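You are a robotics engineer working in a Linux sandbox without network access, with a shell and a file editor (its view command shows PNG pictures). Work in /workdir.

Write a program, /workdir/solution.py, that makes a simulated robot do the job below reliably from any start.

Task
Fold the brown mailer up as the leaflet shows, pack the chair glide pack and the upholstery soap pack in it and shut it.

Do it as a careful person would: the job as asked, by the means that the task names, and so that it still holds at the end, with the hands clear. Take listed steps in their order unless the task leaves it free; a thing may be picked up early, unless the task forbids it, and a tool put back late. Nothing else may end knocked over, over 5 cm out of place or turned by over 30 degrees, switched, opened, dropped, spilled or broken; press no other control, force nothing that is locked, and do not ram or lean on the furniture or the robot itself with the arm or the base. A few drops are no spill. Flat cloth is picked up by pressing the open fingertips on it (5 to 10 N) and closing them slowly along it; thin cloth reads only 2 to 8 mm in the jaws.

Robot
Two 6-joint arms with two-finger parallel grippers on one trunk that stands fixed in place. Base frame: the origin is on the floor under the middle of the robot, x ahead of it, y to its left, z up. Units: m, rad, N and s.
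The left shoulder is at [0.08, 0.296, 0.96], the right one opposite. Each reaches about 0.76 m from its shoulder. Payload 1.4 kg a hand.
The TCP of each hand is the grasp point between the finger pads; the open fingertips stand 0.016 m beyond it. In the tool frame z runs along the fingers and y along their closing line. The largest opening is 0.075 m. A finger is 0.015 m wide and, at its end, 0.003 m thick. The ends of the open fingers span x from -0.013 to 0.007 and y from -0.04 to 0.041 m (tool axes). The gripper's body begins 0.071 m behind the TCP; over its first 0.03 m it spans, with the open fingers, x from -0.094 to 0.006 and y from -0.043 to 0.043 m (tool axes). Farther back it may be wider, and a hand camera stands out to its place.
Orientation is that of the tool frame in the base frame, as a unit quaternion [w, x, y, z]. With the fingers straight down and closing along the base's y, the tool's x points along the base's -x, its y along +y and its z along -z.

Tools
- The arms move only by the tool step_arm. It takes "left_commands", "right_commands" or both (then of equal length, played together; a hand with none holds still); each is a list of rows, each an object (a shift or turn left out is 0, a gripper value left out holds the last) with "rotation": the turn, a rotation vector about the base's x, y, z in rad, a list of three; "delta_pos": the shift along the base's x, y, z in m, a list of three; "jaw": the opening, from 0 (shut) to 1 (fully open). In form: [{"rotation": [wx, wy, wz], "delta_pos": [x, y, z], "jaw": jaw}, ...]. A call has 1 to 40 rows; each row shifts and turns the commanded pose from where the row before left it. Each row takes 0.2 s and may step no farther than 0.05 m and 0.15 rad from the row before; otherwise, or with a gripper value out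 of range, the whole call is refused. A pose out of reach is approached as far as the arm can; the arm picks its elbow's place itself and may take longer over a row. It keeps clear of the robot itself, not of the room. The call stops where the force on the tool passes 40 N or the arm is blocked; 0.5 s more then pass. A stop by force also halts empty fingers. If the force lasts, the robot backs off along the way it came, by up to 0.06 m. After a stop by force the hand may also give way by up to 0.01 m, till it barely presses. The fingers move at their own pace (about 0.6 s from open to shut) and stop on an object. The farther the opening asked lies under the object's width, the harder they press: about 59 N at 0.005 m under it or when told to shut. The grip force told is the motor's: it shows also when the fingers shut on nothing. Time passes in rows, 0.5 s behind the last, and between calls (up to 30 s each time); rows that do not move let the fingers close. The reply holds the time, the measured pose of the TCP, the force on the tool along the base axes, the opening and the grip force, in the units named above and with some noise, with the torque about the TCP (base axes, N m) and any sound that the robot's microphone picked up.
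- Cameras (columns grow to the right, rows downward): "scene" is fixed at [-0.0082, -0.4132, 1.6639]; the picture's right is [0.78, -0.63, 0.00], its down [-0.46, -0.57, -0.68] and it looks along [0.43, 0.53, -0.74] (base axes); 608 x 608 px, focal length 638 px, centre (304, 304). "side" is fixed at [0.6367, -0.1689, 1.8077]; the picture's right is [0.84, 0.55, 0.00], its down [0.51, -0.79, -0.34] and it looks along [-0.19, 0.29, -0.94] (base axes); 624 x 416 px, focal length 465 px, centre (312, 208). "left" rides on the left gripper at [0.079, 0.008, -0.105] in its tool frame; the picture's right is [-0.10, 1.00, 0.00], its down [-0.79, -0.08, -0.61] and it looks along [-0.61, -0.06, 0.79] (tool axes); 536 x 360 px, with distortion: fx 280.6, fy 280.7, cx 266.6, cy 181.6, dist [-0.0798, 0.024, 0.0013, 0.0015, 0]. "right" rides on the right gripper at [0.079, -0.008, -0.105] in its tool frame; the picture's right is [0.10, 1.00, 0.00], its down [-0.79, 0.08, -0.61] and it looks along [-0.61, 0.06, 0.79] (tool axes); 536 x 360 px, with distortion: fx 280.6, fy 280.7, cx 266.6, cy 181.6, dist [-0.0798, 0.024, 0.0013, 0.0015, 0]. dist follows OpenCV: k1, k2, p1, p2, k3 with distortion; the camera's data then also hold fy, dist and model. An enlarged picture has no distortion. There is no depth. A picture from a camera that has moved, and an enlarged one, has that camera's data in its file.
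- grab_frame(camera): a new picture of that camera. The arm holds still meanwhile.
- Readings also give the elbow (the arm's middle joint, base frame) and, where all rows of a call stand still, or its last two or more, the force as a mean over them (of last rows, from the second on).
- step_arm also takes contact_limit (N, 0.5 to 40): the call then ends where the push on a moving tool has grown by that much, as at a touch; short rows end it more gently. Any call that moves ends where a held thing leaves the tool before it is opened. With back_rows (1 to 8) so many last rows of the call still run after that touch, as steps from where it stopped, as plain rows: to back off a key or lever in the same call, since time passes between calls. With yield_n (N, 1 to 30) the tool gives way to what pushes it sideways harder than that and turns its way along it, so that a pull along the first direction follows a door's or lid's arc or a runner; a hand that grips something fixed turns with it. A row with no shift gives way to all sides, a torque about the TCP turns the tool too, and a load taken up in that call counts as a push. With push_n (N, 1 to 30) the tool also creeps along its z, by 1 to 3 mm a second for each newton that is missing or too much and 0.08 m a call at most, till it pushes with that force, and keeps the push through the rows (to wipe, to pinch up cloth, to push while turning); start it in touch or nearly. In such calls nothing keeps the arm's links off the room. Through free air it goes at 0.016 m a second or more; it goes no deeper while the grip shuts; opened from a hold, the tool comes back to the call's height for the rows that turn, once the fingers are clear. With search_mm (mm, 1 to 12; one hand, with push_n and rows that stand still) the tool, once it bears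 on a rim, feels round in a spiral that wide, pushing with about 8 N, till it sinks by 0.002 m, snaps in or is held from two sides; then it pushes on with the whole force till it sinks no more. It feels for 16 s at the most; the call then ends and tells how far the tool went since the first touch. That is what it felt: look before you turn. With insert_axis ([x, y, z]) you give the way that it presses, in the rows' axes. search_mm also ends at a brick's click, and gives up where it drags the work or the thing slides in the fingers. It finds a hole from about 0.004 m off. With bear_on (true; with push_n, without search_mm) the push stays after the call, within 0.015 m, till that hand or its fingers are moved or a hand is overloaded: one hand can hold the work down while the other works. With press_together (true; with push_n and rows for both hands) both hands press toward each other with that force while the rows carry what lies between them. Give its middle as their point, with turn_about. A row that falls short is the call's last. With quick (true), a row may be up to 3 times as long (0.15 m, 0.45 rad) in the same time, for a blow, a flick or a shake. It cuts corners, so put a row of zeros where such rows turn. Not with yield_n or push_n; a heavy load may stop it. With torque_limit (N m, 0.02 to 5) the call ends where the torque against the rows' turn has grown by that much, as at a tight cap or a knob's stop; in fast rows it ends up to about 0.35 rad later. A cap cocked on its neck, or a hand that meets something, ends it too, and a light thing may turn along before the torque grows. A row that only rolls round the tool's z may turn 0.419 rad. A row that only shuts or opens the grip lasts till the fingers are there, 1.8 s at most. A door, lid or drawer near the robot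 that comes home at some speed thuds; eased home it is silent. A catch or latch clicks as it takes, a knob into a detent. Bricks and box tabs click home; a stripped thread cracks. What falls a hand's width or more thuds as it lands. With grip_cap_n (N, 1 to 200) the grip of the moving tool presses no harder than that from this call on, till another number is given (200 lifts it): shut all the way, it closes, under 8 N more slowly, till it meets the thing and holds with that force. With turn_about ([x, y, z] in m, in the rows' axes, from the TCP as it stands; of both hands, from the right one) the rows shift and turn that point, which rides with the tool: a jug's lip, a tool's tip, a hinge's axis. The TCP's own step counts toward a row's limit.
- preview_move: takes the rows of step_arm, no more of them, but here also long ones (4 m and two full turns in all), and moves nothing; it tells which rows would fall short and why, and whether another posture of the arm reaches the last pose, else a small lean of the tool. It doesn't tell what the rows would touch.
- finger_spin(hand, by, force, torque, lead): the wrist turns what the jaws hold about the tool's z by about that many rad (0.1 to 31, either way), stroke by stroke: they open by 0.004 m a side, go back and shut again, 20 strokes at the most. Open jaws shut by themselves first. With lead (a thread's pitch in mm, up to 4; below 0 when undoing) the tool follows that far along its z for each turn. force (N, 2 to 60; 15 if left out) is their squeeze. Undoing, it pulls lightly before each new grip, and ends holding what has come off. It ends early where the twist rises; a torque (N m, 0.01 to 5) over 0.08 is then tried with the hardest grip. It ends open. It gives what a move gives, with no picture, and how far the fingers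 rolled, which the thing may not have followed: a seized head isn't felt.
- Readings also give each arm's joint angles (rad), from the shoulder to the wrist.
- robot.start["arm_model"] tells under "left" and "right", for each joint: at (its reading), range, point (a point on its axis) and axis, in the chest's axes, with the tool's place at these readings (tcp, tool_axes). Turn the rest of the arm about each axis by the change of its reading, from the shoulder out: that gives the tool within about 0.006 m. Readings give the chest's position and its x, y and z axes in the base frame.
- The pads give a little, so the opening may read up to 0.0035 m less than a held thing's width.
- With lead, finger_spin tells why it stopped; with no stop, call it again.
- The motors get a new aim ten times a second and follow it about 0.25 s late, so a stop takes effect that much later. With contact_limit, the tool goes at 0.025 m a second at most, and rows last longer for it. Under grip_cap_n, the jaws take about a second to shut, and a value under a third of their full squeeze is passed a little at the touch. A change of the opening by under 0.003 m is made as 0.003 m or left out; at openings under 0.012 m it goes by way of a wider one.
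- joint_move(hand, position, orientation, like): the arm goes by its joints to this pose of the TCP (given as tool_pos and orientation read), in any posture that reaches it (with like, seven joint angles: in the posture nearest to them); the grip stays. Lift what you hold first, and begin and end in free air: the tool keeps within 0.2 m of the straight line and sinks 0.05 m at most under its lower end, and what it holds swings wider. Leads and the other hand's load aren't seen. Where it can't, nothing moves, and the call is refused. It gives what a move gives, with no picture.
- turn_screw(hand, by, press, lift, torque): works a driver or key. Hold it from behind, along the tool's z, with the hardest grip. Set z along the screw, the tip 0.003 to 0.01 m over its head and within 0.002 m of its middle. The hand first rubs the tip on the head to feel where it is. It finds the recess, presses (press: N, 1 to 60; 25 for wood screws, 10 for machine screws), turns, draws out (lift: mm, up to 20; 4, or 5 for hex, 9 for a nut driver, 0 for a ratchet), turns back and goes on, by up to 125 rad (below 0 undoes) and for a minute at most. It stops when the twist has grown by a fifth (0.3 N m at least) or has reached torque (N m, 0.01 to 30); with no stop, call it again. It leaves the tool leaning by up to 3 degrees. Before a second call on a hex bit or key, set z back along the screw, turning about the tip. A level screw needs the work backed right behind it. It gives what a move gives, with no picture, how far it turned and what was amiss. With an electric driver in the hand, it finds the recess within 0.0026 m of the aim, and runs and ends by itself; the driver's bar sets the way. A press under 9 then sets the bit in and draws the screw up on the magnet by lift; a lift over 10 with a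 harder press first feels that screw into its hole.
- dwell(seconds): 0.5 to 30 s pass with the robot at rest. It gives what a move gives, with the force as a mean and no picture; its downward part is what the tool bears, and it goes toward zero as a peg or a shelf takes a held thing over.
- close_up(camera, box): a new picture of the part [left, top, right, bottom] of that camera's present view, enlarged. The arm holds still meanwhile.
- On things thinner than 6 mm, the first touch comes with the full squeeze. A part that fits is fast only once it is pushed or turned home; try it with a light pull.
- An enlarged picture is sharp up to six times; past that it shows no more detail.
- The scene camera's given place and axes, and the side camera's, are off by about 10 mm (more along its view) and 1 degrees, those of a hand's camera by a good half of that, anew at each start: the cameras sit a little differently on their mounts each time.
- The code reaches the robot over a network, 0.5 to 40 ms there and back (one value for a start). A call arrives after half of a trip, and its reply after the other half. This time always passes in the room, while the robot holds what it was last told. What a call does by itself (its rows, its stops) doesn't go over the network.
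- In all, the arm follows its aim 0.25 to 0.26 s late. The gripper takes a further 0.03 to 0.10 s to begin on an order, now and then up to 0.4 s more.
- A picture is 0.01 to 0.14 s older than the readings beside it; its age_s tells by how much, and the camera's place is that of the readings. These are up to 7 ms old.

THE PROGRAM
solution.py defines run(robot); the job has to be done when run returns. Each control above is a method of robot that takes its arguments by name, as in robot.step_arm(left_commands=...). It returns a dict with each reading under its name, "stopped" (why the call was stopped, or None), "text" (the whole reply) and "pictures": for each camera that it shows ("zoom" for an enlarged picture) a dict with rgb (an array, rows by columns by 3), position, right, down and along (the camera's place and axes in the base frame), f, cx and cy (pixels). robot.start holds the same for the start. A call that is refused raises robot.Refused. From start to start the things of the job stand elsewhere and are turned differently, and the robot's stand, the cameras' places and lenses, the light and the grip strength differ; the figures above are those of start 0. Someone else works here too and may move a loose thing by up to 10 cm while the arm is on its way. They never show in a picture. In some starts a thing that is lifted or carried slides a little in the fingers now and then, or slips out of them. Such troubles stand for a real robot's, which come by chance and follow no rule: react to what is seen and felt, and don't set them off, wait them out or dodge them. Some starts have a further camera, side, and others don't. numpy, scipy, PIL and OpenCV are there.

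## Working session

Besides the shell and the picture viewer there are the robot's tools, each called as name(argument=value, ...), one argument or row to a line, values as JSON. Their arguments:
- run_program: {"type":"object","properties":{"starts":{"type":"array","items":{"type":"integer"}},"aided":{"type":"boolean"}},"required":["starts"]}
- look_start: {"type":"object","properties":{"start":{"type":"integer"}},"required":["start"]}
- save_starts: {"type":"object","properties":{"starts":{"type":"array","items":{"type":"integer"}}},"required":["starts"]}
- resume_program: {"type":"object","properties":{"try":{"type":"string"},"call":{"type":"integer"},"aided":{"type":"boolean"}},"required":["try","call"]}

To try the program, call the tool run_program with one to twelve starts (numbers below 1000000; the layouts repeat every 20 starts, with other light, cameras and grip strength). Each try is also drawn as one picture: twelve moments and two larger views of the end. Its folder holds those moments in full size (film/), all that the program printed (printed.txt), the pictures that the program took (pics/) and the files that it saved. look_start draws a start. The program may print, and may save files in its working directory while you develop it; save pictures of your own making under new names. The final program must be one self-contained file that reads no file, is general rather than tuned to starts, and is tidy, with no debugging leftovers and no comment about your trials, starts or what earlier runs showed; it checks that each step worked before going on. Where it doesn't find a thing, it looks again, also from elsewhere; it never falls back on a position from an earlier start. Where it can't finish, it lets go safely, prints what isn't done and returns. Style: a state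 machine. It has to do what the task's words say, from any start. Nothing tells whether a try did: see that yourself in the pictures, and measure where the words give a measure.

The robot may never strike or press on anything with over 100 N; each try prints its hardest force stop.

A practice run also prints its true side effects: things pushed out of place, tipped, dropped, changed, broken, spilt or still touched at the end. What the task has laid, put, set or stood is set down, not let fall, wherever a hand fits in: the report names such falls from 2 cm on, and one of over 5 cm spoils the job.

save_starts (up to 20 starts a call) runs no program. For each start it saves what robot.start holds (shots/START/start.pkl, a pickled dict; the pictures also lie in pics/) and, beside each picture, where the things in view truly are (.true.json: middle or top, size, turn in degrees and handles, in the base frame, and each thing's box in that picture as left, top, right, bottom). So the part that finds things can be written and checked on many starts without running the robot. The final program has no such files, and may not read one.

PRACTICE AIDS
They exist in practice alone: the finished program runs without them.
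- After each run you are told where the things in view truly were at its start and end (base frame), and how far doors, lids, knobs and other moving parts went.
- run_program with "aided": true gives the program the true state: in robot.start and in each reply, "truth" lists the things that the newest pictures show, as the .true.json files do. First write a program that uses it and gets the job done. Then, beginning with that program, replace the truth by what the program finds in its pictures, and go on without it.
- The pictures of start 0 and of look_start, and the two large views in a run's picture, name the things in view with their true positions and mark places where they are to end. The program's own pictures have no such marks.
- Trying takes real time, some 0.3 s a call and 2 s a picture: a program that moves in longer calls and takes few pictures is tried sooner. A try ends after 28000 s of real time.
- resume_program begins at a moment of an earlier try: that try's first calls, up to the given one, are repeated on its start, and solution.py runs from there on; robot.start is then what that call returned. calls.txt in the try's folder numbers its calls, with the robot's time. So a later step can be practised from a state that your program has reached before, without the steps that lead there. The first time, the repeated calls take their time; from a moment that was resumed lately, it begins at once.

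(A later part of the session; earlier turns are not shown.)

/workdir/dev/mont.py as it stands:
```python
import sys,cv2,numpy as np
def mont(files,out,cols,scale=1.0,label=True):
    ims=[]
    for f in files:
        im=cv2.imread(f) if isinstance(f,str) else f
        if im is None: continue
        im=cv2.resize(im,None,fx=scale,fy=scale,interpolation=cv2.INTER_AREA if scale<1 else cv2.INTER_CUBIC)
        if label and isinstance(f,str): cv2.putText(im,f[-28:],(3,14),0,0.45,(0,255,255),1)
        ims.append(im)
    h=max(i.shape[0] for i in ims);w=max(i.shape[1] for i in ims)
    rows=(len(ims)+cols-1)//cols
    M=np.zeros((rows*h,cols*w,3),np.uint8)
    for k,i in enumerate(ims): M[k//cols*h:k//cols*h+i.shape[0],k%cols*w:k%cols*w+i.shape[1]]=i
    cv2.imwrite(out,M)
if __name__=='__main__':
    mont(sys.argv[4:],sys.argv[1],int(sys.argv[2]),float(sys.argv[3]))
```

```bash
cd /workdir; cat > solution.py <<'E'
import cv2, numpy as np
def save(n,p): cv2.imwrite(n,p['rgb'][...,::-1])
def run(robot):
    print([a for a in dir(robot) if not a.startswith('_')])
    for t in robot.start.get('truth',[]): print(t)
    r=robot.close_up(camera='scene',box=[10,60,320,370]); print(r['text']); print({k:v for k,v in r['pictures']['zoom'].items() if k!='rgb'}, r['pictures']['zoom']['rgb'].shape)
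    for i,b in enumerate([[20,130,170,280],[110,90,260,240],[70,220,220,370],[170,170,320,320],[150,260,460,570]]):
        r=robot.close_up(camera='scene',box=b)
    r=robot.close_up(camera='left',box=[0,0,536,360]); print({k:v for k,v in r['pictures']['zoom'].items() if k!='rgb'}, r['pictures']['zoom']['rgb'].shape)
    r=robot.grab_frame(camera='left'); print(r['text'], r.keys())
    r=robot.step_arm(left_commands=[{'delta_pos':[0,0,0.02]}]*3); print(r['text'], r.keys(), r['pictures'].keys())
    r=robot.preview_move(left_commands=[{'delta_pos':[0.5,0,0.02]}]*2); print(r)
E
```

```text
(no output)
```

run_program(
  starts=[15],
  aided=true,
)

```text
start 15: the program ran to its end; ended at 1 s after 10 calls; force stops 0; side effects: none; picture: runs/002_start15/film.png
truly, at the start (base frame, m): brown mailer middle [0.37, 0.292, 0.742], turned -54.0 degrees; chair glide pack middle [0.593, -0.093, 0.749], turned 78.0 degrees; brown mailer inside top [0.373, 0.295, 0.743], turned -54.0 degrees; upholstery soap pack middle [0.514, -0.017, 0.749], turned -94.0 degrees; brown mailer front wall middle [0.298, 0.241, 0.742], turned to 0.0 degrees (shut 90.0, open 0.0); brown mailer left outer wall middle [0.296, 0.394, 0.742], turned to -0.0 degrees (shut 90.0, open 0.0); brown mailer left front ear middle [0.232, 0.335, 0.742], turned to -0.0 degrees (shut 90.0, open 0.0); brown mailer back wall middle [0.441, 0.344, 0.742], turned to 0.0 degrees (shut 90.0, open 0.0); brown mailer left wall top middle [0.276, 0.422, 0.742], turned to 0.0 degrees (shut 90.0, open 0.0); brown mailer left back ear middle [0.372, 0.436, 0.742], turned to 0.0 degrees (shut 90.0, open 0.0); brown mailer right outer wall middle [0.443, 0.191, 0.742], turned to 0.0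 degrees (shut 90.0, open 0.0); brown mailer right front ear middle [0.367, 0.148, 0.742], turned to 0.0 degrees (shut 90.0, open 0.0); brown mailer left inner wall middle [0.256, 0.45, 0.742], turned to 0.0 degrees (shut 90.0, open 0.0); brown mailer right back ear middle [0.507, 0.25, 0.742], turned to -0.0 degrees (shut 90.0, open 0.0); brown mailer right wall top middle [0.463, 0.163, 0.742], turned to -0.0 degrees (shut 90.0, open 0.0); brown mailer lid middle [0.511, 0.394, 0.742], turned to -0.0 degrees (shut 90.0, open 0.0)
truly, at the end (base frame, m): brown mailer middle [0.37, 0.292, 0.742], turned -54.0 degrees; chair glide pack middle [0.593, -0.093, 0.749], turned 78.0 degrees; brown mailer inside top [0.373, 0.295, 0.743], turned -54.0 degrees; upholstery soap pack middle [0.514, -0.017, 0.749], turned -94.0 degrees; brown mailer front wall middle [0.298, 0.241, 0.742], turned to 0.0 degrees (shut 90.0, open 0.0); brown mailer left outer wall middle [0.296, 0.394, 0.742], turned to -0.0 degrees (shut 90.0, open 0.0); brown mailer left front ear middle [0.232, 0.335, 0.742], turned to -0.0 degrees (shut 90.0, open 0.0); brown mailer back wall middle [0.441, 0.344, 0.742], turned to 0.0 degrees (shut 90.0, open 0.0); brown mailer left wall top middle [0.276, 0.422, 0.742], turned to 0.0 degrees (shut 90.0, open 0.0); brown mailer left back ear middle [0.372, 0.436, 0.742], turned to 0.0 degrees (shut 90.0, open 0.0); white tray middle [0.335, -0.135, 0.752], turned -90.0 degrees; brown mailer right outer wall middle [0.443, 0.191, 0.742], turned to 0.0 degrees (shut 90.0, open 0.0); brown mailer right front ear middle [0.367, 0.148, 0.742], turned to 0.0 degrees (shut 90.0, open 0.0); brown mailer left inner wall middle [0.256, 0.45, 0.742], turned to 0.0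 degrees (shut 90.0, open 0.0); brown mailer right back ear middle [0.507, 0.25, 0.742], turned to -0.0 degrees (shut 90.0, open 0.0); brown mailer right wall top middle [0.463, 0.163, 0.742], turned to -0.0 degrees (shut 90.0, open 0.0)
truly, parts that move: brown mailer front wall turns from 90 (shut) to 0 (open) degrees: 0 at the start, 0 to 0 on the way, 0 at the end; brown mailer left outer wall turns from 90 (shut) to 0 (open) degrees: -0 at the start, -0 to -0 on the way, -0 at the end; brown mailer left front ear turns from 90 (shut) to 0 (open) degrees: -0 at the start, -0 to -0 on the way, -0 at the end; brown mailer back wall turns from 90 (shut) to 0 (open) degrees: 0 at the start, 0 to 0 on the way, 0 at the end; brown mailer left wall top turns from 90 (shut) to 0 (open) degrees: 0 at the start, 0 to 0 on the way, 0 at the end; brown mailer left back ear turns from 90 (shut) to 0 (open) degrees: 0 at the start, 0 to 0 on the way, 0 at the end; brown mailer right outer wall turns from 90 (shut) to 0 (open) degrees: 0 at the start, 0 to 0 on the way, 0 at the end; brown mailer right front ear turns from 90 (shut) to 0 (open) degrees: 0 at the start, 0 to 0 on the way, 0 at the end
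0.075, 0.045, 0.018], 'yaw': -94.0, 'tilt': 0, 'foot_top_z': [0.74, 0.758]}, {'name': 'brown mailer front wall', 'centre': [0.298, 0.241, 0.742], 'moves': 'turns', 'axis': [-0.59, 0.81, 0.0], 'pivot': [0.324, 0.259, 0.742], 'now': 0.0, 'shut_open': [90.0, 0.0]}, {'name': 'brown mailer left outer wall', 'centre': [0.296, 0.394, 0.742], 'moves': 'turns', 'axis': [0.81, 0.59, 0.0], 'pivot': [0.315, 0.368, 0.742], 'now': -0.0, 'shut_open': [90.0, 0.0]}, {'name': 'brown mailer left front ear', 'centre': [0.232, 0.335, 0.742], 'handles': [[0.224, 0.353, 0.742]], 'moves': 'turns', 'axis': [0.81, 0.59, 0.0], 'pivot': [0.245, 0.313, 0.742], 'now': -0.0, 'shut_open': [90.0, 0.0]}, {'name': 'brown mailer back wall', 'centre': [0.441, 0.344, 0.742], 'moves': 'turns', 'axis': [0.59, -0.81, 0.0], 'pivot': [0.415, 0.325, 0.742], 'now': 0.0, 'shut_open': [90.0, 0.0]}, {'name': 'brown mailer left wall top', 'centre': [0.276, 0.422, 0.742], 'moves': 'turns', 'axis': [0.81, 0.59, 0.0], 'pivot': [0.278, 0.419, 0.742], 'now': 0.0, 'shut_open': [90.0, 0.0]}, {'name': 'brown mailer left back ear', 'centre': [0.372, 0.436, 0.742], 'handles': [[0.358, 0.45, 0.742]], 'moves': 'turns', 'axis': [0.81, 0.59, 0.0], 'pivot': [0.389, 0.417, 0.742], 'now': 0.0, 'shut_open': [90.0, 0.0]}, {'name': 'white tray', 'centre': [0.335, -0.135, 0.752], 'size': [0.215, 0.215, 0.025], 'yaw': -90.0, 'tilt': 0, 'foot_top_z': [0.74, 0.765]}, {'name': 'brown mailer right outer wall', 'centre': [0.443, 0.191, 0.742], 'moves': 'turns', 'axis': [-0.81, -0.59, 0.0], 'pivot': [0.424, 0.217, 0.742], 'now': 0.0, 'shut_open': [90.0, 0.0]}, {'name': 'brown mailer right front ear', 'centre': [0.367, 0.148, 0.742], 'handles': [[0.381, 0.135, 0.742]], 'moves': 'turns', 'axis': [-0.81, -0.59, 0.0], 'pivot': [0.35, 0.167, 0.741], 'now':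 0.0, 'shut_open': [90.0, 0.0]}, {'name': 'brown mailer left inner wall', 'centre': [0.256, 0.45, 0.742], 'handles': [[0.242, 0.468, 0.742]], 'moves': 'turns', 'axis': [0.81, 0.59, 0.0], 'pivot': [0.274, 0.424, 0.742], 'now': 0.0, 'shut_open': [90.0, 0.0]}, {'name': 'brown mailer right back ear', 'centre': [0.507, 0.25, 0.742], 'handles': [[0.515, 0.232, 0.742]], 'moves': 'turns', 'axis': [-0.81, -0.59, 0.0], 'pivot': [0.494, 0.271, 0.742], 'now': -0.0, 'shut_open': [90.0, 0.0]}, {'name': 'brown mailer right wall top', 'centre': [0.463, 0.163, 0.742], 'moves': 'turns', 'axis': [-0.81, -0.59, 0.0], 'pivot': [0.461, 0.166, 0.742], 'now': -0.0, 'shut_open': [90.0, 0.0]}], 'pictures': {}}
```

```bash
cd /workdir; ls -R runs/002_start15; cat runs/002_start15/calls.txt; grep -v "^{'name'" runs/002_start15/printed.txt | cut -c1-1500
```

```text
runs/002_start15:
calls.txt
film
film.png
pics
printed.txt
solution.py

runs/002_start15/film:
00_0s.png
01_0s.png
02_0s.png
03_0s.png
04_0s.png
05_0s.png
06_1s.png
07_1s.png
08_1s.png
09_1s.png
10_1s.png
11_1s.png

runs/002_start15/pics:
000_left.json
000_left.png
000_right.json
000_right.png
000_scene.json
000_scene.png
000_side.json
000_side.png
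001_zoom.json
001_zoom.png
002_zoom.json
002_zoom.png
003_zoom.json
003_zoom.png
004_zoom.json
004_zoom.png
005_zoom.json
005_zoom.png
006_zoom.json
006_zoom.png
007_zoom.json
007_zoom.png
008_left.json
008_left.png
1 0.1 s close_up
2 0.1 s close_up
3 0.1 s close_up
4 0.1 s close_up
5 0.2 s close_up
6 0.2 s close_up
7 0.2 s close_up
8 0.2 s grab_frame
9 1.2 s step_arm
10 1.2 s preview_move
['Refused', 'start']
1.96 times; it has an f, cx and cy of its own
{'position': array([0.0733, 0.7556, 1.5504]), 'right': array([-0.7584, -0.6518,  0.    ]), 'down': array([-0.485 ,  0.5643, -0.6681]), 'along': array([ 0.4355, -0.5067, -0.7441]), 'f': 1237.5, 'cx': 576.6, 'cy': 478.6, 'age_s': 0.033} (608, 608, 3)
{'position': array([0.2559, 0.3139, 1.0997]), 'right': array([0.1165, 0.9932, 0.0042]), 'down': array([ 0.7824, -0.0943,  0.6157]), 'along': array([ 0.6118, -0.0685, -0.788 ]), 'f': 259.6, 'cx': 268.1, 'cy': 181.0, 'age_s': 0.033} (357, 536, 3)
taken dict_keys(['stopped', 'text', 'taken', 'truth', 'pictures'])
time_s: 1.2
left_tool_pos: [0.3381, 0.304, 1.029]
left_orientation: [0.015, 0.009, 1.0, 0.002]
left_wrist_force: [-5.4, -1.0, -3.6]
left_ft_torque: [0.0, -0.09, 0.01]
left_gripper_width: 0.0749
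left_finger_force: 0.1
left_joint angles: [-0.009, 0.182, 0.0, 1.426, 1.504, 1.573, -0.028]
left_elbow: [0.128, 0.3011, 1.2199]
left hand out of reach, approached as far as the arm can: row 2 (row 2: joint 4 at its end (1 is at the shoulder); short by 0.004 m and 0.0 rad)
right_tool_pos: [0.3036, -0.3866, 0.9498]
right_orientation: [-0.01, 0.003, 1.0, 0.001]
right_wrist_force: [0.3, 0.4, -0.3]
right_ft_torque: [0.0, 0.01, -0.01]
right_gripper_width: 0.0749
right_finger_force: 0.1
right_joint angles: [-0.291, 0.134, 0.0, 1.806, 1.222, 1.574, -0.284]
right_elbow: [0.1131, -0.3159, 1.222]
left joints allow a turn about the tool's z of: [2.094, -2.094]
chest position: [-0.0002, -0.0, 0.9599]
chest axes: [[1.0, 0.0, 0.0], [0.0, 1.0, 0.0], [0.0, 0.0, 1.0]] dict_keys(['stopped', 'text', 'time_s', 'left_tool_pos', 'left_orientation', 'left_wrist_force', 'left_ft_torque', 'left_gripper_width', 'left_finger_force', 'left_joint angles', 'left_elbow', 'left hand out of reach, approached as far as the arm can', 'right_tool_pos', 'right_orientation', 'right_wrist_force', 'right_ft_torque', 'right_gripper_width', 'right_finger_force', 'right_joint angles', 'right_elbow', "left joints allow a turn about the tool's z of", 'chest position', 'chest axes', 'truth', 'pictures']) dict_keys([])
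{'stopped': None, 'text': 'left hand would fall short: row 1, 2 (row 1: joint 4 at its end (1 is at the shoulder); short by 0.489 m and 0.0 rad; no clear posture reaches the last pose from here)', 'left hand would fall short': 'row 1, 2 (row 1: joint 4 at its end (1 is at the shoulder); short by 0.489 m and 0.0 rad; no clear posture reaches the last pose from here)', 'truth': [{'name': 'brown mailer', 'centre': [0.37, 0.292, 0.742], 'size': [0.186, 0.113, 0.003], 'yaw': -54.0, 'tilt': 0, 'foot_top_z': [0.74, 0.743]}, {'name': 'chair glide pack', 'centre': [0.593, -0.093, 0.749], 'size': [0.085, 0.05, 0.019], 'yaw': 78.0, 'tilt': 0, 'foot_top_z': [0.74, 0.759]}, {'name': 'brown mailer inside', 'top': [0.373, 0.295, 0.743], 'size': [0.142, 0.086], 'yaw': -54.0}, {'name': 'upholstery soap pack', 'centre': [0.514, -0.017, 0.749], 'size': [0.075, 0.045, 0.018], 'yaw': -94.0, 'tilt': 0, 'foot_top_z': [0.74, 0.758]}, {'name': 'brown mailer front wall', 'centre': [0.298, 0.241, 0.742], 'moves': 'turns', 'axis': [-0.59, 0.81, 0.0], 'pivot': [0.324, 0.259, 0.742], 'now': 0.0, 'shut_open': [90.0, 0.0]}, {'name': 'brown mailer left outer wall', 'centre': [0.296, 0.394, 0.742], 'moves': 'turns', 'axis': [0.81, 0.59, 0.0], 'pivot': [0.315, 0.368, 0.742], 'now': -0.0, 'shut_open': [90.0, 0.0]}, {'name': 'brown mailer left front ear', 'centre': [0.232, 0.335, 0.742], 'handles': [[0.224, 0.353, 0.742]], 'moves': 'turns', 'axis': [0.81, 0.59, 0.0], 'pivot': [0.245, 0.313, 0.742], 'now': -0.0, 
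```

```bash
cd /workdir; python3 dev/mont.py v/a.png 3 1 runs/002_start15/pics/00[1-6]_zoom.png
```

```text
(no output)
```

View /workdir/v/a.png

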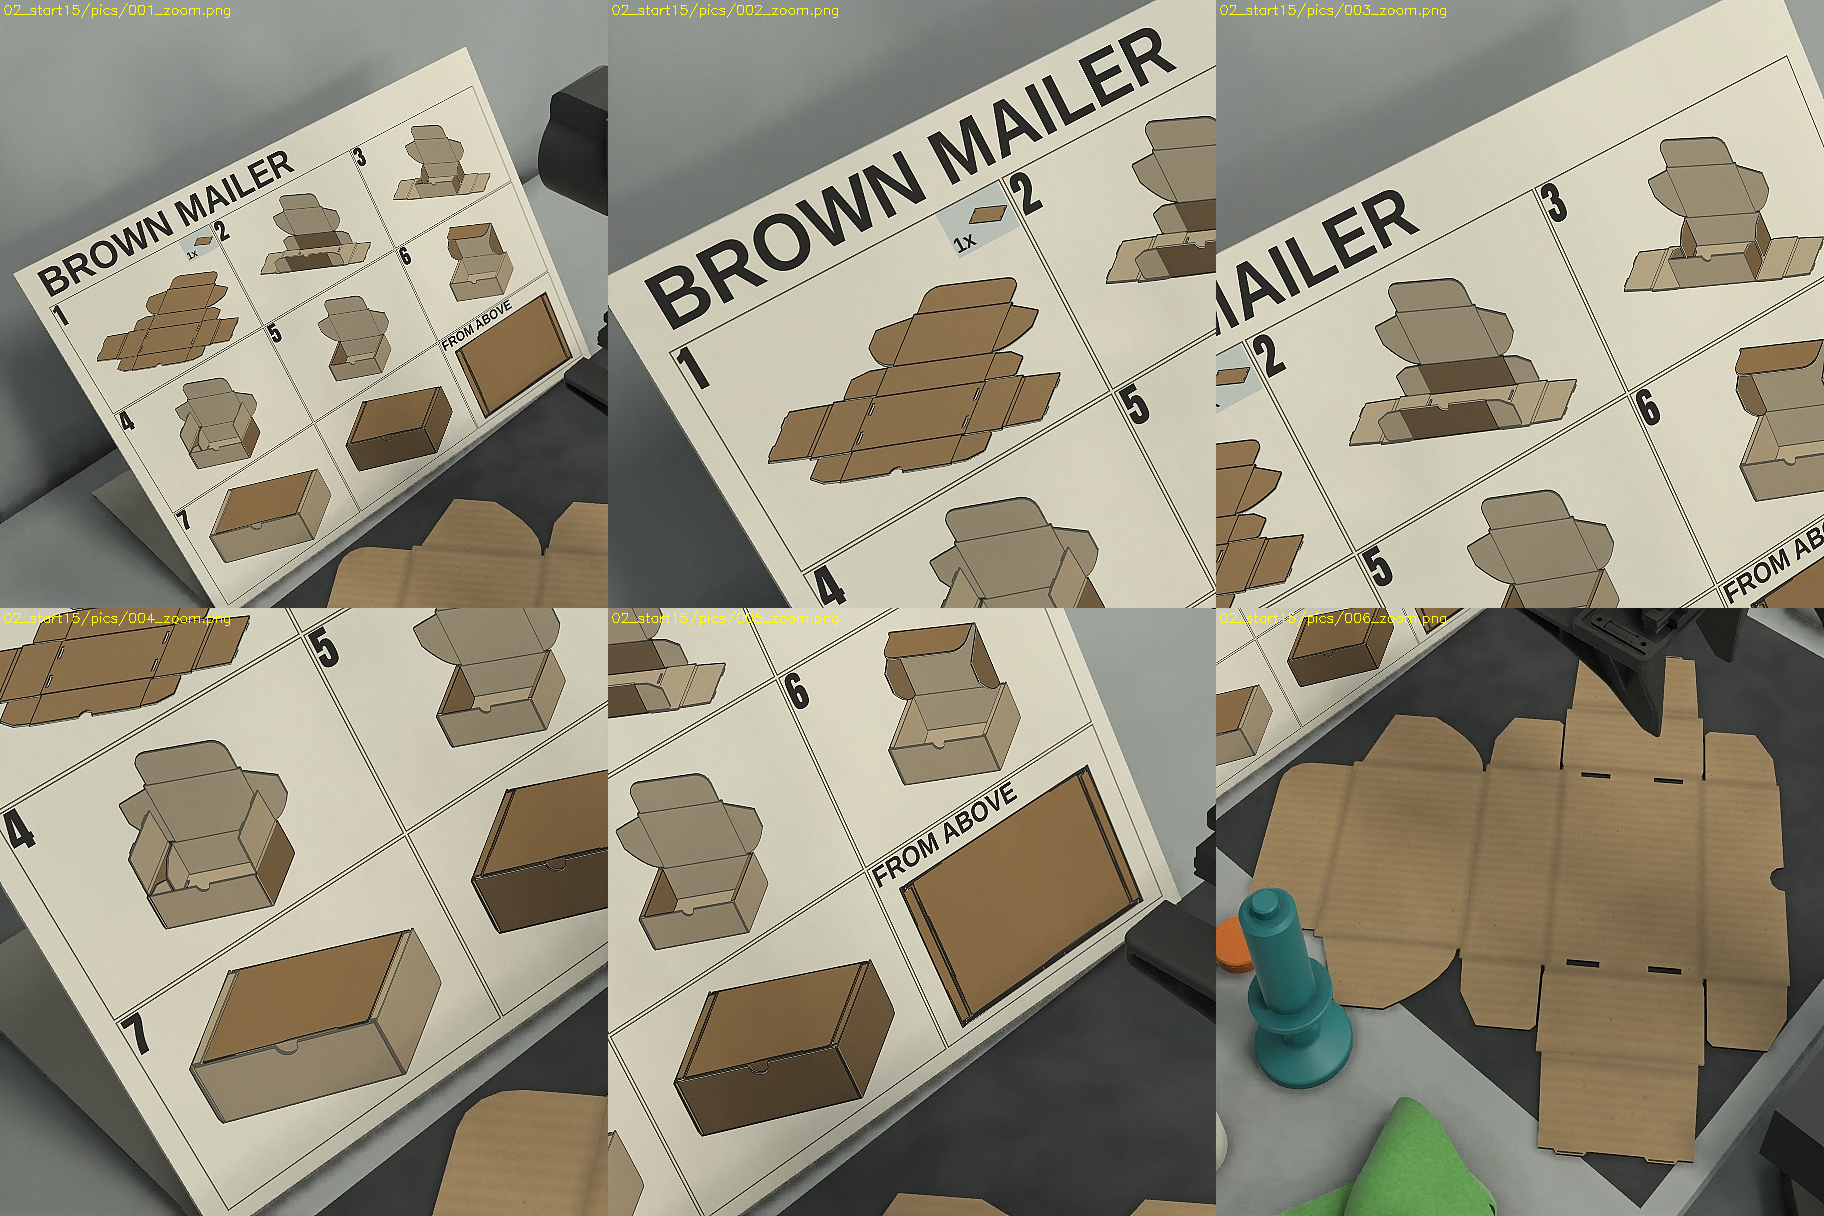

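View /workdir/runs/002_start15/film.png

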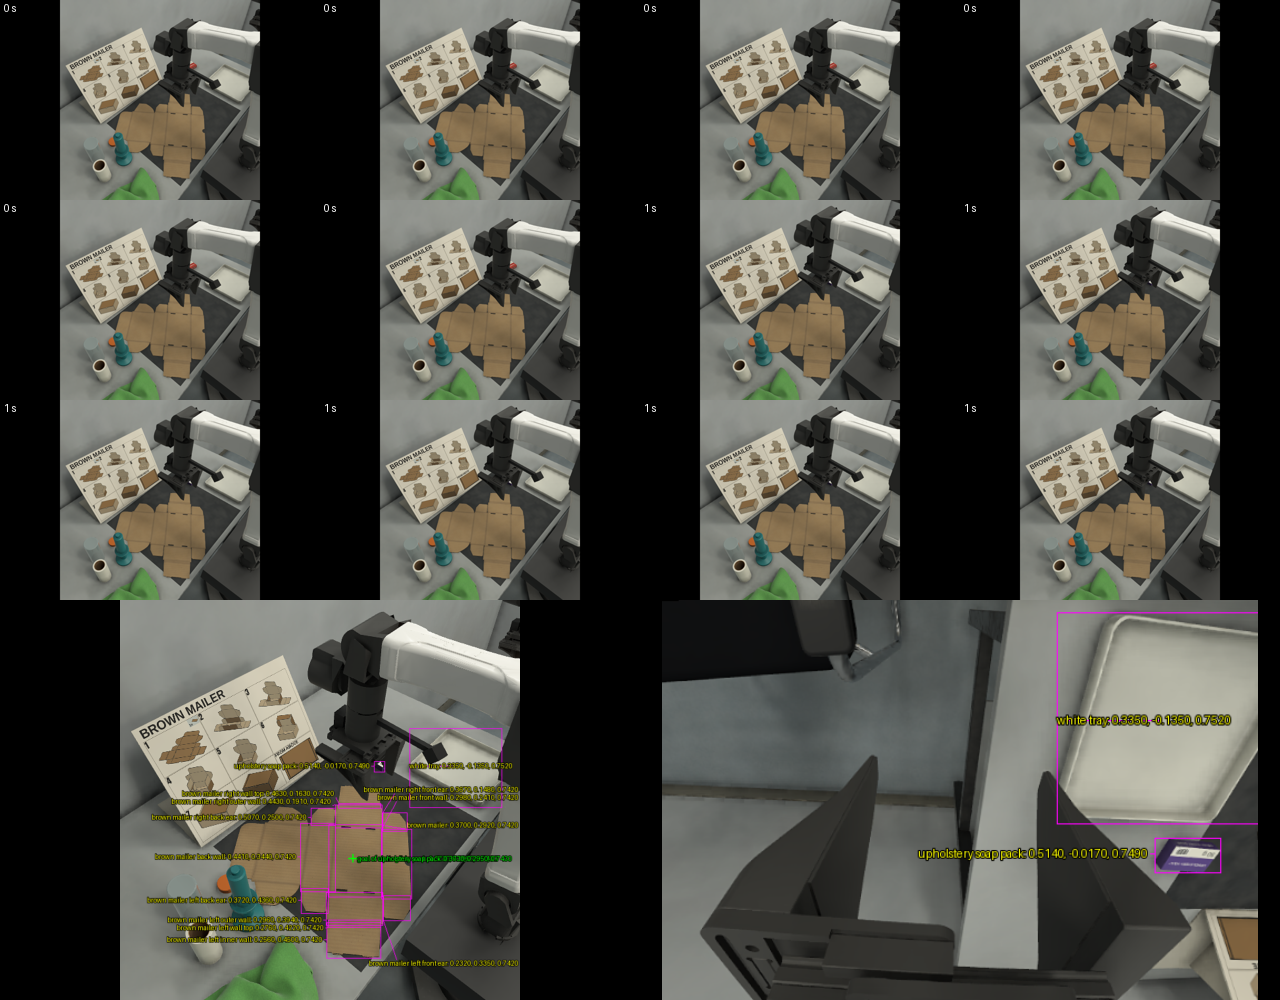

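```bash
cd /workdir; cat > dev/k0.py <<'E'
import pickle,numpy as np
from scipy.spatial.transform import Rotation as Rot
np.set_printoptions(precision=4,suppress=True,linewidth=200)
for s in (0,7,15):
  st=pickle.load(open(f'shots/{s}/start.pkl','rb'))
  for h in('left','right'):
    m=st['arm_model'][h]
    P=np.array(m['point']);A=np.array(m['axis']);tcp=np.array(m['tcp']);R=np.array(m['tool_axes']).T
    q=np.array(m['at']); 
    tgt=np.array([0,0,0,np.pi/2,np.pi/2,np.pi/2,0])
    for i in (0,1,3,4,5,6):
        r=Rot.from_rotvec(A[i]/np.linalg.norm(A[i])*(tgt[i]-q[i])).as_matrix()
        P[i+1:]=(P[i+1:]-P[i])@r.T+P[i];A[i+1:]=A[i+1:]@r.T;tcp=r@(tcp-P[i])+P[i];R=r@R
    if s==0: print(h);print(np.c_[P,A])
    print(tcp,R.ravel())
    c=st['pictures'][h];o=st[h+'_orientation'];Rt=Rot.from_quat(o[1:]+o[:1]).as_matrix()
    print('  cam',Rt.T@(c['position']-st[h+'_tool_pos']),Rt.T@c['right'],Rt.T@c['along'],c['f'],c['cx'],c['cy'],c['dist'],c['rgb'].shape)
for s in range(20):
  st=pickle.load(open(f'shots/{s}/start.pkl','rb'))
  print(s,st['left_tool_pos'],st['right_tool_pos'],[(k,round(p['f']),p['rgb'].shape[:2]) for k,p in st['pictures'].items()],st['pictures']['side']['position'])
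E
python3 dev/k0.py; MUJOCO_GL=egl python3 -c "
import mujoco
m=mujoco.MjModel.from_xml_string('<mujoco><worldbody><geom size=\".1\"/></worldbody></mujoco>')
r=mujoco.Renderer(m);print('egl ok')" 2>&1 | tail -1;  MUJOCO_GL=osmesa python3 -c "
import mujoco
m=mujoco.MjModel.from_xml_string('<mujoco><worldbody><geom size=\".1\"/></worldbody></mujoco>')
r=mujoco.Renderer(m);print('osmesa ok')" 2>&1 | tail -1
```

```text
left
[[ 0.06    0.3    -0.0409  0.      0.     -1.    ]
 [ 0.08    0.3     0.     -0.0001  1.      0.    ]
 [ 0.08    0.3     0.      0.      0.      0.    ]
 [ 0.08    0.3     0.264  -0.0001  1.      0.    ]
 [ 0.325   0.3     0.324  -0.0001  1.      0.    ]
 [ 0.3644  0.3     0.25    1.      0.0001  0.0001]
 [ 0.325   0.3     0.2147 -0.     -0.      1.    ]]
[0.281  0.3001 0.0837] [-1.     -0.      0.      0.      1.      0.     -0.0001  0.     -1.    ]
  cam [ 0.0794  0.0083 -0.1053] [-0.0963  0.9953  0.0023] [-0.609  -0.0608  0.7908] 280.6 266.6 181.6 [-0.0798  0.024   0.0013  0.0015  0.    ] (360, 536, 3)
right
[[ 0.06   -0.3    -0.0409  0.      0.      1.    ]
 [ 0.08   -0.3     0.     -0.0001  1.      0.    ]
 [ 0.08   -0.3     0.      0.      0.      0.    ]
 [ 0.08   -0.3     0.264  -0.0001  1.      0.    ]
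 [ 0.325  -0.3     0.324  -0.0001  1.     -0.    ]
 [ 0.3645 -0.3     0.2499 -1.     -0.      0.0001]
 [ 0.325  -0.3     0.2146 -0.0001 -0.0001 -1.    ]]
[ 0.281  -0.3     0.0837] [-1.     -0.     -0.0001 -0.0001  1.     -0.0001  0.0001 -0.0001 -1.    ]
  cam [ 0.0799 -0.0073 -0.1048] [0.0982 0.9952 0.0018] [-0.61    0.0588  0.7901] 280.6 266.6 181.6 [-0.0798  0.024   0.0013  0.0015  0.    ] (360, 536, 3)
[0.281  0.2999 0.0838] [-1.      0.0001 -0.0001  0.0001  1.     -0.      0.     -0.0001 -1.    ]
  cam [ 0.08    0.0078 -0.1054] [-0.0963  0.9954 -0.0014] [-0.6087 -0.0578  0.7914] 280.6 266.6 181.6 [-0.0798  0.024   0.0013  0.0015  0.    ] (360, 536, 3)
[ 0.281  -0.3     0.0837] [-1.      0.     -0.0001 -0.      1.     -0.      0.0001 -0.0001 -1.    ]
  cam [ 0.0801 -0.0079 -0.1051] [0.0981 0.9952 0.0002] [-0.608   0.0598  0.7916] 280.6 266.6 181.6 [-0.0798  0.024   0.0013  0.0015  0.    ] (360, 536, 3)
[0.281  0.3    0.0837] [-1.     -0.     -0.0001  0.0001  1.     -0.0001  0.0001 -0.0001 -1.    ]
  cam [ 0.0795  0.0081 -0.1056] [-0.0962  0.9954 -0.0017] [-0.6097 -0.0577  0.7905] 280.6 266.6 181.6 [-0.0798  0.024   0.0013  0.0015  0.    ] (360, 536, 3)
[ 0.281  -0.3     0.0837] [-1.      0.0001 -0.      0.0001  1.      0.      0.     -0.0001 -1.    ]
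  cam [ 0.0799 -0.0074 -0.1052] [ 0.0958  0.9955 -0.0016] [-0.6101  0.0599  0.7901] 280.6 266.6 181.6 [-0.0798  0.024   0.0013  0.0015  0.    ] (360, 536, 3)
0 [0.3159, 0.2368, 0.993] [0.2923, -0.4128, 0.9707] [('scene', 638, (608, 608)), ('right', 281, (360, 536)), ('left', 281, (360, 536)), ('side', 465, (416, 624))] [ 0.6367 -0.1689  1.8077]
1 [0.2934, 0.1614, 0.9852] [0.3595, -0.4715, 0.9517] [('scene', 627, (608, 608)), ('right', 281, (360, 536)), ('left', 281, (360, 536)), ('side', 572, (416, 624))] [0.1249 0.2587 2.1649]
2 [0.3302, 0.2197, 0.9513] [0.2809, -0.4391, 0.948] [('scene', 622, (608, 608)), ('right', 281, (360, 536)), ('left', 281, (360, 536)), ('side', 572, (416, 624))] [ 0.4443 -0.3947  2.1366]
3 [0.3047, 0.1406, 0.9982] [0.3162, -0.5369, 0.9537] [('scene', 715, (608, 608)), ('right', 281, (360, 536)), ('left', 281, (360, 536)), ('side', 559, (416, 624))] [0.6769 0.2102 2.1729]
4 [0.3106, 0.2459, 0.951] [0.2994, -0.394, 0.9494] [('scene', 579, (608, 608)), ('right', 281, (360, 536)), ('left', 281, (360, 536)), ('side', 572, (416, 624))] [ 0.0291 -0.0847  1.7797]
5 [0.2962, 0.154, 0.9805] [0.3428, -0.4997, 0.9529] [('scene', 765, (608, 608)), ('right', 281, (360, 536)), ('left', 281, (360, 536)), ('side', 529, (416, 624))] [ 0.1032 -0.2607  1.8068]
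6 [0.3001, 0.2558, 1.017] [0.2952, -0.4052, 0.9486] [('scene', 585, (608, 608)), ('right', 281, (360, 536)), ('left', 281, (360, 536)), ('side', 572, (416, 624))] [ 0.5317 -0.2606  2.1332]
7 [0.3668, 0.2205, 0.952] [0.342, -0.501, 0.9528] [('scene', 835, (608, 608)), ('right', 281, (360, 536)), ('left', 281, (360, 536)), ('side', 495, (416, 624))] [ 0.5575 -0.2286  1.8196]
8 [0.3515, 0.1812, 0.9519] [0.2783, -0.4459, 0.9931] [('scene', 575, (608, 608)), ('right', 281, (360, 536)), ('left', 281, (360, 536)), ('side', 525, (416, 624))] [ 0.1325 -0.1048  1.8135]
9 [0.2497, 0.4786, 0.9906] [0.3427, -0.5018, 0.9537] [('scene', 794, (608, 608)), ('right', 281, (360, 536)), ('left', 281, (360, 536)), ('side', 458, (416, 624))] [0.2952 0.1821 1.8573]
10 [0.349, 0.3256, 0.951] [0.2965, -0.4057, 0.9489] [('scene', 728, (608, 608)), ('right', 281, (360, 536)), ('left', 281, (360, 536)), ('side', 457, (416, 624))] [ 0.1401 -0.0901  1.8644]
11 [0.3503, 0.1839, 0.952] [0.3272, -0.5187, 0.953] [('scene', 835, (608, 608)), ('right', 281, (360, 536)), ('left', 281, (360, 536)), ('side', 495, (416, 624))] [0.2202 0.2425 1.7763]
12 [0.3572, 0.1657, 0.9525] [0.3416, -0.5038, 0.9535] [('scene', 581, (608, 608)), ('right', 281, (360, 536)), ('left', 281, (360, 536)), ('side', 572, (416, 624))] [-0.0619 -0.1363  2.1685]
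13 [0.3389, 0.201, 0.952] [0.3543, -0.4845, 0.9502] [('scene', 634, (608, 608)), ('right', 281, (360, 536)), ('left', 281, (360, 536)), ('side', 407, (416, 624))] [ 0.1085 -0.0484  1.8137]
14 [0.302, 0.2561, 1.011] [0.3622, -0.4646, 0.9513] [('scene', 835, (608, 608)), ('right', 281, (360, 536)), ('left', 281, (360, 536)), ('side', 572, (416, 624))] [ 0.113  -0.2726  1.8043]
15 [0.3357, 0.3044, 0.9944] [0.3035, -0.3868, 0.9498] [('scene', 631, (608, 608)), ('right', 281, (360, 536)), ('left', 281, (360, 536)), ('side', 572, (416, 624))] [0.4975 0.1741 2.2389]
16 [0.2509, 0.1057, 1.0205] [0.2725, -0.4504, 1.0007] [('scene', 594, (608, 608)), ('right', 281, (360, 536)), ('left', 281, (360, 536)), ('side', 572, (416, 624))] [0.6868 0.2835 2.0784]
17 [0.3162, 0.2364, 0.9515] [0.2994, -0.3951, 0.9486] [('scene', 506, (608, 608)), ('right', 281, (360, 536)), ('left', 281, (360, 536)), ('side', 544, (416, 624))] [0.3906 0.4434 2.1638]
18 [0.2992, 0.1467, 0.9821] [0.2716, -0.4512, 1.0018] [('scene', 631, (608, 608)), ('right', 281, (360, 536)), ('left', 281, (360, 536)), ('side', 572, (416, 624))] [ 0.0556 -0.0805  2.1551]
19 [0.3056, 0.1344, 0.9518] [0.2745, -0.4423, 0.9992] [('scene', 646, (608, 608)), ('right', 281, (360, 536)), ('left', 281, (360, 536)), ('side', 572, (416, 624))] [-0.0376 -0.2167  2.1228]
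AttributeError: 'NoneType' object has no attribute 'eglQueryString'
AttributeError: 'NoneType' object has no attribute 'glGetError'
```

```bash
cd /workdir; cat > dev/base.py <<'E'
import cv2, numpy as np, pickle, time
from scipy.spatial.transform import Rotation as Rot
np.set_printoptions(precision=4,suppress=True,linewidth=200)
def q2R(o): return Rot.from_quat([o[1],o[2],o[3],o[0]]).as_matrix()
def rv(v): return Rot.from_rotvec(v).as_matrix()
def logR(R): return Rot.from_matrix(R).as_rotvec()
DOWN=np.diag([-1.,1,-1])
def proj(c,P):
    d=np.atleast_2d(P)-c['position']
    z=d@c['along']
    return np.c_[d@c['right']/z*c['f']+c['cx'],d@c['down']/z*c['f']+c['cy']]
def zoom_at(robot,cam,P,half):
    c=robot.start['pictures'][cam]; u=proj(c,P)[0]; h=half*c['f']/((P-c['position'])@c['along'])
    H,W=c['rgb'].shape[:2]; hw=h*W/H
    u=np.clip(u,[hw,h],[W-hw,H-h])
    return robot.close_up(camera=cam,box=[int(u[0]-hw),int(u[1]-h),int(u[0]+hw),int(u[1]+h)])
class Arm:
    def __init__(s,robot,h):
        s.r=robot;s.h=h;s.p=np.array(robot.start[h+'_tool_pos']);s.R=q2R(robot.start[h+'_orientation'])
    def go(s,p=None,R=None,jaw=None,v=0.03,w=0.12,hold=0,**k):
        p=s.p if p is None else np.array(p,float);R=s.R if R is None else R
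        d=p-s.p;a=logR(R@s.R.T);n=max(1,int(np.ceil(max(np.linalg.norm(d)/v,np.linalg.norm(a)/w))))
        row={'delta_pos':list(d/n),'rotation':list(a/n)}
        if jaw is not None: row['jaw']=jaw
        rows=[row]*n+[{'delta_pos':[0,0,0]}]*hold
        for i in range(0,len(rows),40): r=s.r.step_arm(**{s.h+'_commands':rows[i:i+40]},**k)
        s.p=p;s.R=R;s.last=r
        print(s.h,'t',r['time_s'],'cmd',p,'err',(np.array(r[s.h+'_tool_pos'])-p)*1e3,np.degrees(logR(q2R(r[s.h+'_orientation'])@R.T)).round(1),'F',r[s.h+'_wrist_force'],r['stopped'],[k+str(r[k]) for k in r if 'reach' in k or 'sound' in k])
        return r
E
cat dev/base.py > solution.py; cat >> solution.py <<'E'
def run(robot):
    L=Arm(robot,'left')
    P=np.array([0.42,0.12,0.82])
    L.go([0.42,0.12,0.95],DOWN)
    L.go(P,DOWN)
    L.go()
    for jaw,yaw in((1,0),(0,0),(0,90),(1,90),(0.3,-90)):
        L.go(P,rv([0,0,np.radians(yaw)])@DOWN,jaw=jaw,hold=4)
        zoom_at(robot,'scene',P+[0,0,0.06],0.13)
        zoom_at(robot,'scene',P+[0,0,0.02],0.05)
        robot.grab_frame(camera='left')
    L.go(P,DOWN,jaw=0)
    for d in ([0.05,0,0],[0,0,0],[0,0.05,0],[0,0,0],[0,0,0.05],[0,0,0],[0,0,0.002],[0,0,0.004],[0,0,0.006],[0,0,0.004],[0,0,0.002],[0,0,0],[0.002,0,0],[0.004,0,0],[0.002,0,0],[0,0,0]): L.go(P+d)
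    r=L.go([0.42,0.12,0.72],v=0.005,contact_limit=5); print(r['text'])
    r=robot.step_arm(left_commands=[{'delta_pos':[0,0,0]}]*3); print(r['text'])
    zoom_at(robot,'scene',np.array([0.42,0.12,0.76]),0.05)
    r=robot.step_arm(left_commands=[{'delta_pos':[0,0,0.01]}]*3); print(r['text'])
E
```

```text
(no output)
```

run_program(
  starts=[9],
)

```text
start 9: the program ran to its end; ended at 46 s after 44 calls; force stops 0; side effects: none; picture: runs/003_start9/film.png
truly, at the start (base frame, m): brown mailer middle [0.471, 0.198, 0.742], turned -90.0 degrees; chair glide pack middle [0.703, -0.254, 0.749], turned -159.0 degrees; brown mailer inside top [0.475, 0.198, 0.743], turned -90.0 degrees; upholstery soap pack middle [0.686, -0.116, 0.749], turned -6.0 degrees; green cloth middle [0.403, 0.527, 0.763], its own corners [[0.314, 0.554, 0.742], [0.399, 0.488, 0.741], [0.333, 0.481, 0.747], [0.495, 0.652, 0.745]], 22% lying open; brown mailer left front ear middle [0.385, 0.313, 0.742], turned to -0.0 degrees (shut 90.0, open 0.0); brown mailer left inner wall middle [0.472, 0.392, 0.741], turned to 0.0 degrees (shut 90.0, open 0.0); white tray middle [0.435, -0.235, 0.752], turned -90.0 degrees; brown mailer left wall top middle [0.471, 0.357, 0.742], turned to 0.0 degrees (shut 90.0, open 0.0); teal lint roller middle [0.55, 0.455, 0.832], turned -90.0 degrees; brown mailer left outer wall middle [0.471, 0.323, 0.742], turned to -0.0 degrees (shut 90.0, open 0.0); sticky roll middle [0.55, 0.555, 0.79], turned -90.0 degrees; brown mailer front wall middle [0.383, 0.198, 0.742], turned to 0.0 degrees (shut 90.0, open 0.0); brown mailer left back ear middle [0.558, 0.312, 0.742], turned to 0.0 degrees (shut 90.0, open 0.0); clear cover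 middle [0.635, 0.525, 0.8], turned -90.0 degrees
truly, at the end (base frame, m): brown mailer middle [0.471, 0.198, 0.741], turned -90.0 degrees; chair glide pack middle [0.703, -0.254, 0.749], turned -159.0 degrees; brown mailer inside top [0.475, 0.198, 0.743], turned -90.0 degrees; upholstery soap pack middle [0.686, -0.116, 0.749], turned -6.0 degrees; brown mailer right front ear middle [0.384, 0.083, 0.742], turned to 0.0 degrees (shut 90.0, open 0.0); brown mailer right outer wall middle [0.47, 0.073, 0.742], turned to 0.0 degrees (shut 90.0, open 0.0); brown mailer front wall middle [0.383, 0.198, 0.742], turned to 0.0 degrees (shut 90.0, open 0.0); brown mailer right wall top middle [0.47, 0.038, 0.742], turned to -0.0 degrees (shut 90.0, open 0.0); brown mailer right inner wall middle [0.47, 0.003, 0.742], turned to -0.0 degrees (shut 90.0, open 0.0); brown mailer right back ear middle [0.557, 0.082, 0.742], turned to 0.0 degrees (shut 90.0, open 0.0); brown mailer back wall middle [0.559, 0.197, 0.742], turned to 0.0 degrees (shut 90.0, open 0.0); brown mailer left front ear middle [0.385, 0.313, 0.742], turned to -0.0 degrees (shut 90.0, open 0.0); brown mailer left outer wall middle [0.471, 0.323, 0.742], turned to 0.0 degrees (shut 90.0, open 0.0); brown mailer right lid wing middle [0.645, 0.092, 0.742], turned to -0.0 degrees (shut 90.0, open 0.0); brown mailer left back ear middle [0.558, 0.312, 0.742], turned to -0.0 degrees (shut 90.0, open 0.0); brown mailer lid middle [0.645, 0.197, 0.742], turned to -0.0 degrees (shut 90.0, open 0.0)
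truly, parts that move: brown mailer left front ear turns from 90 (shut) to 0 (open) degrees: -0 at the start, -0 to -0 on the way, -0 at the end; brown mailer left inner wall turns from 90 (shut) to 0 (open) degrees: 0 at the start, 0 to 0 on the way, 0 at the end; brown mailer left wall top turns from 90 (shut) to 0 (open) degrees: 0 at the start, 0 to 0 on the way, 0 at the end; brown mailer left outer wall turns from 90 (shut) to 0 (open) degrees: -0 at the start, -0 to -0 on the way, 0 at the end; brown mailer front wall turns from 90 (shut) to 0 (open) degrees: 0 at the start, 0 to 0 on the way, 0 at the end; brown mailer left back ear turns from 90 (shut) to 0 (open) degrees: 0 at the start, 0 to 0 on the way, -0 at the end; brown mailer right front ear turns from 90 (shut) to 0 (open) degrees: 0 at the start, 0 to 0 on the way, 0 at the end; brown mailer right outer wall turns from 90 (shut) to 0 (open) degrees: 0 at the start, 0 to 0 on the way, 0 at the end

left_gripper_width: 0.0
left_finger_force: 39.7
left_joint angles: [0.419, 0.894, 0.0, 1.44, 0.794, 1.564, 0.414]
left_elbow: [0.2661, 0.2078, 1.1249]
right_tool_pos: [0.3428, -0.5019, 0.9537]
right_orientation: [0.003, 0.007, 1.0, -0.007]
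right_wrist_force: [0.4, 0.3, 0.6]
right_ft_torque: [-0.01, -0.03, 0.0]
right_gripper_width: 0.0751
right_finger_force: 0.2
right_joint angles: [-0.552, 0.426, 0.0, 1.408, 1.295, 1.58, -0.538]
right_elbow: [0.1701, -0.3681, 1.2001]
left joints allow a turn about the tool's z of: [2.618, -1.571]
chest position: [0.0, -0.0001, 0.96]
chest axes: [[1.0, 0.0, 0.0001], [0.0, 1.0, 0.0], [-0.0001, 0.0, 1.0]]
stopped in row 19 (left hand): the force on the tool changed by as much as was asked; the commanded pose now lies on the row's line, as far along as the tool got
time_s: 45.2
left_tool_pos: [0.4247, 0.1171, 0.759]
left_orientation: [0.005, 0.004, 1.0, -0.005]
left_wrist_force: [-1.0, -0.4, 1.0]
left_mean force: [-0.57, 0.11, 1.33]
left_ft_torque: [-0.02, -0.03, 0.0]
left_gripper_width: 0.0
left_finger_force: 39.5
left_joint angles: [0.419, 0.894, 0.0, 1.438, 0.796, 1.564, 0.414]
left_elbow: [0.2661, 0.2078, 1.1249]
right_tool_pos: [0.3428, -0.5019, 0.9537]
right_orientation: [0.003, 0.007, 1.0, -0.007]
right_wrist_force: [0.5, -0.1, 0.2]
right_mean force: [-0.2, -0.07, 0.2]
right_ft_torque: [0.01, -0.01, 0.01]
right_gripper_width: 0.0751
right_finger_force: 0.0
right_joint angles: [-0.552, 0.426, 0.0, 1.408, 1.295, 1.58, -0.538]
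right_elbow: [0.1701, -0.3681, 1.2001]
left joints allow a turn about the tool's z of: [2.618, -1.571]
chest position: [0.0, -0.0001, 0.96]
chest axes: [[1.0, 0.0, 0.0], [0.0, 1.0, 0.0], [0.0, 0.0, 1.0]]
time_s: 46.4
left_tool_pos: [0.4186, 0.1195, 0.7737]
left_orientation: [-0.006, 0.004, 1.0, -0.001]
left_wrist_force: [0.0, 0.4, -3.2]
left_ft_torque: [-0.03, -0.1, 0.03]
left_gripper_width: 0.0
left_finger_force: 39.6
left_joint angles: [0.419, 0.866, 0.0, 1.431, 0.855, 1.564, 0.412]
left_elbow: [0.262, 0.2101, 1.1309]
right_tool_pos: [0.3428, -0.5019, 0.9537]
right_orientation: [0.003, 0.007, 1.0, -0.007]
right_wrist_force: [-0.6, 0.4, -0.3]
right_ft_torque: [-0.01, 0.0, -0.01]
right_gripper_width: 0.0751
right_finger_force: 0.0
right_joint angles: [-0.552, 0.426, 0.0, 1.408, 1.295, 1.58, -0.538]
right_elbow: [0.1701, -0.3681, 1.2001]
left joints allow a turn about the tool's z of: [2.618, -1.571]
chest position: [0.0, -0.0001, 0.96]
chest axes: [[1.0, 0.0, 0.0], [0.0, 1.0, 0.0], [0.0, 0.0, 1.0]]
```

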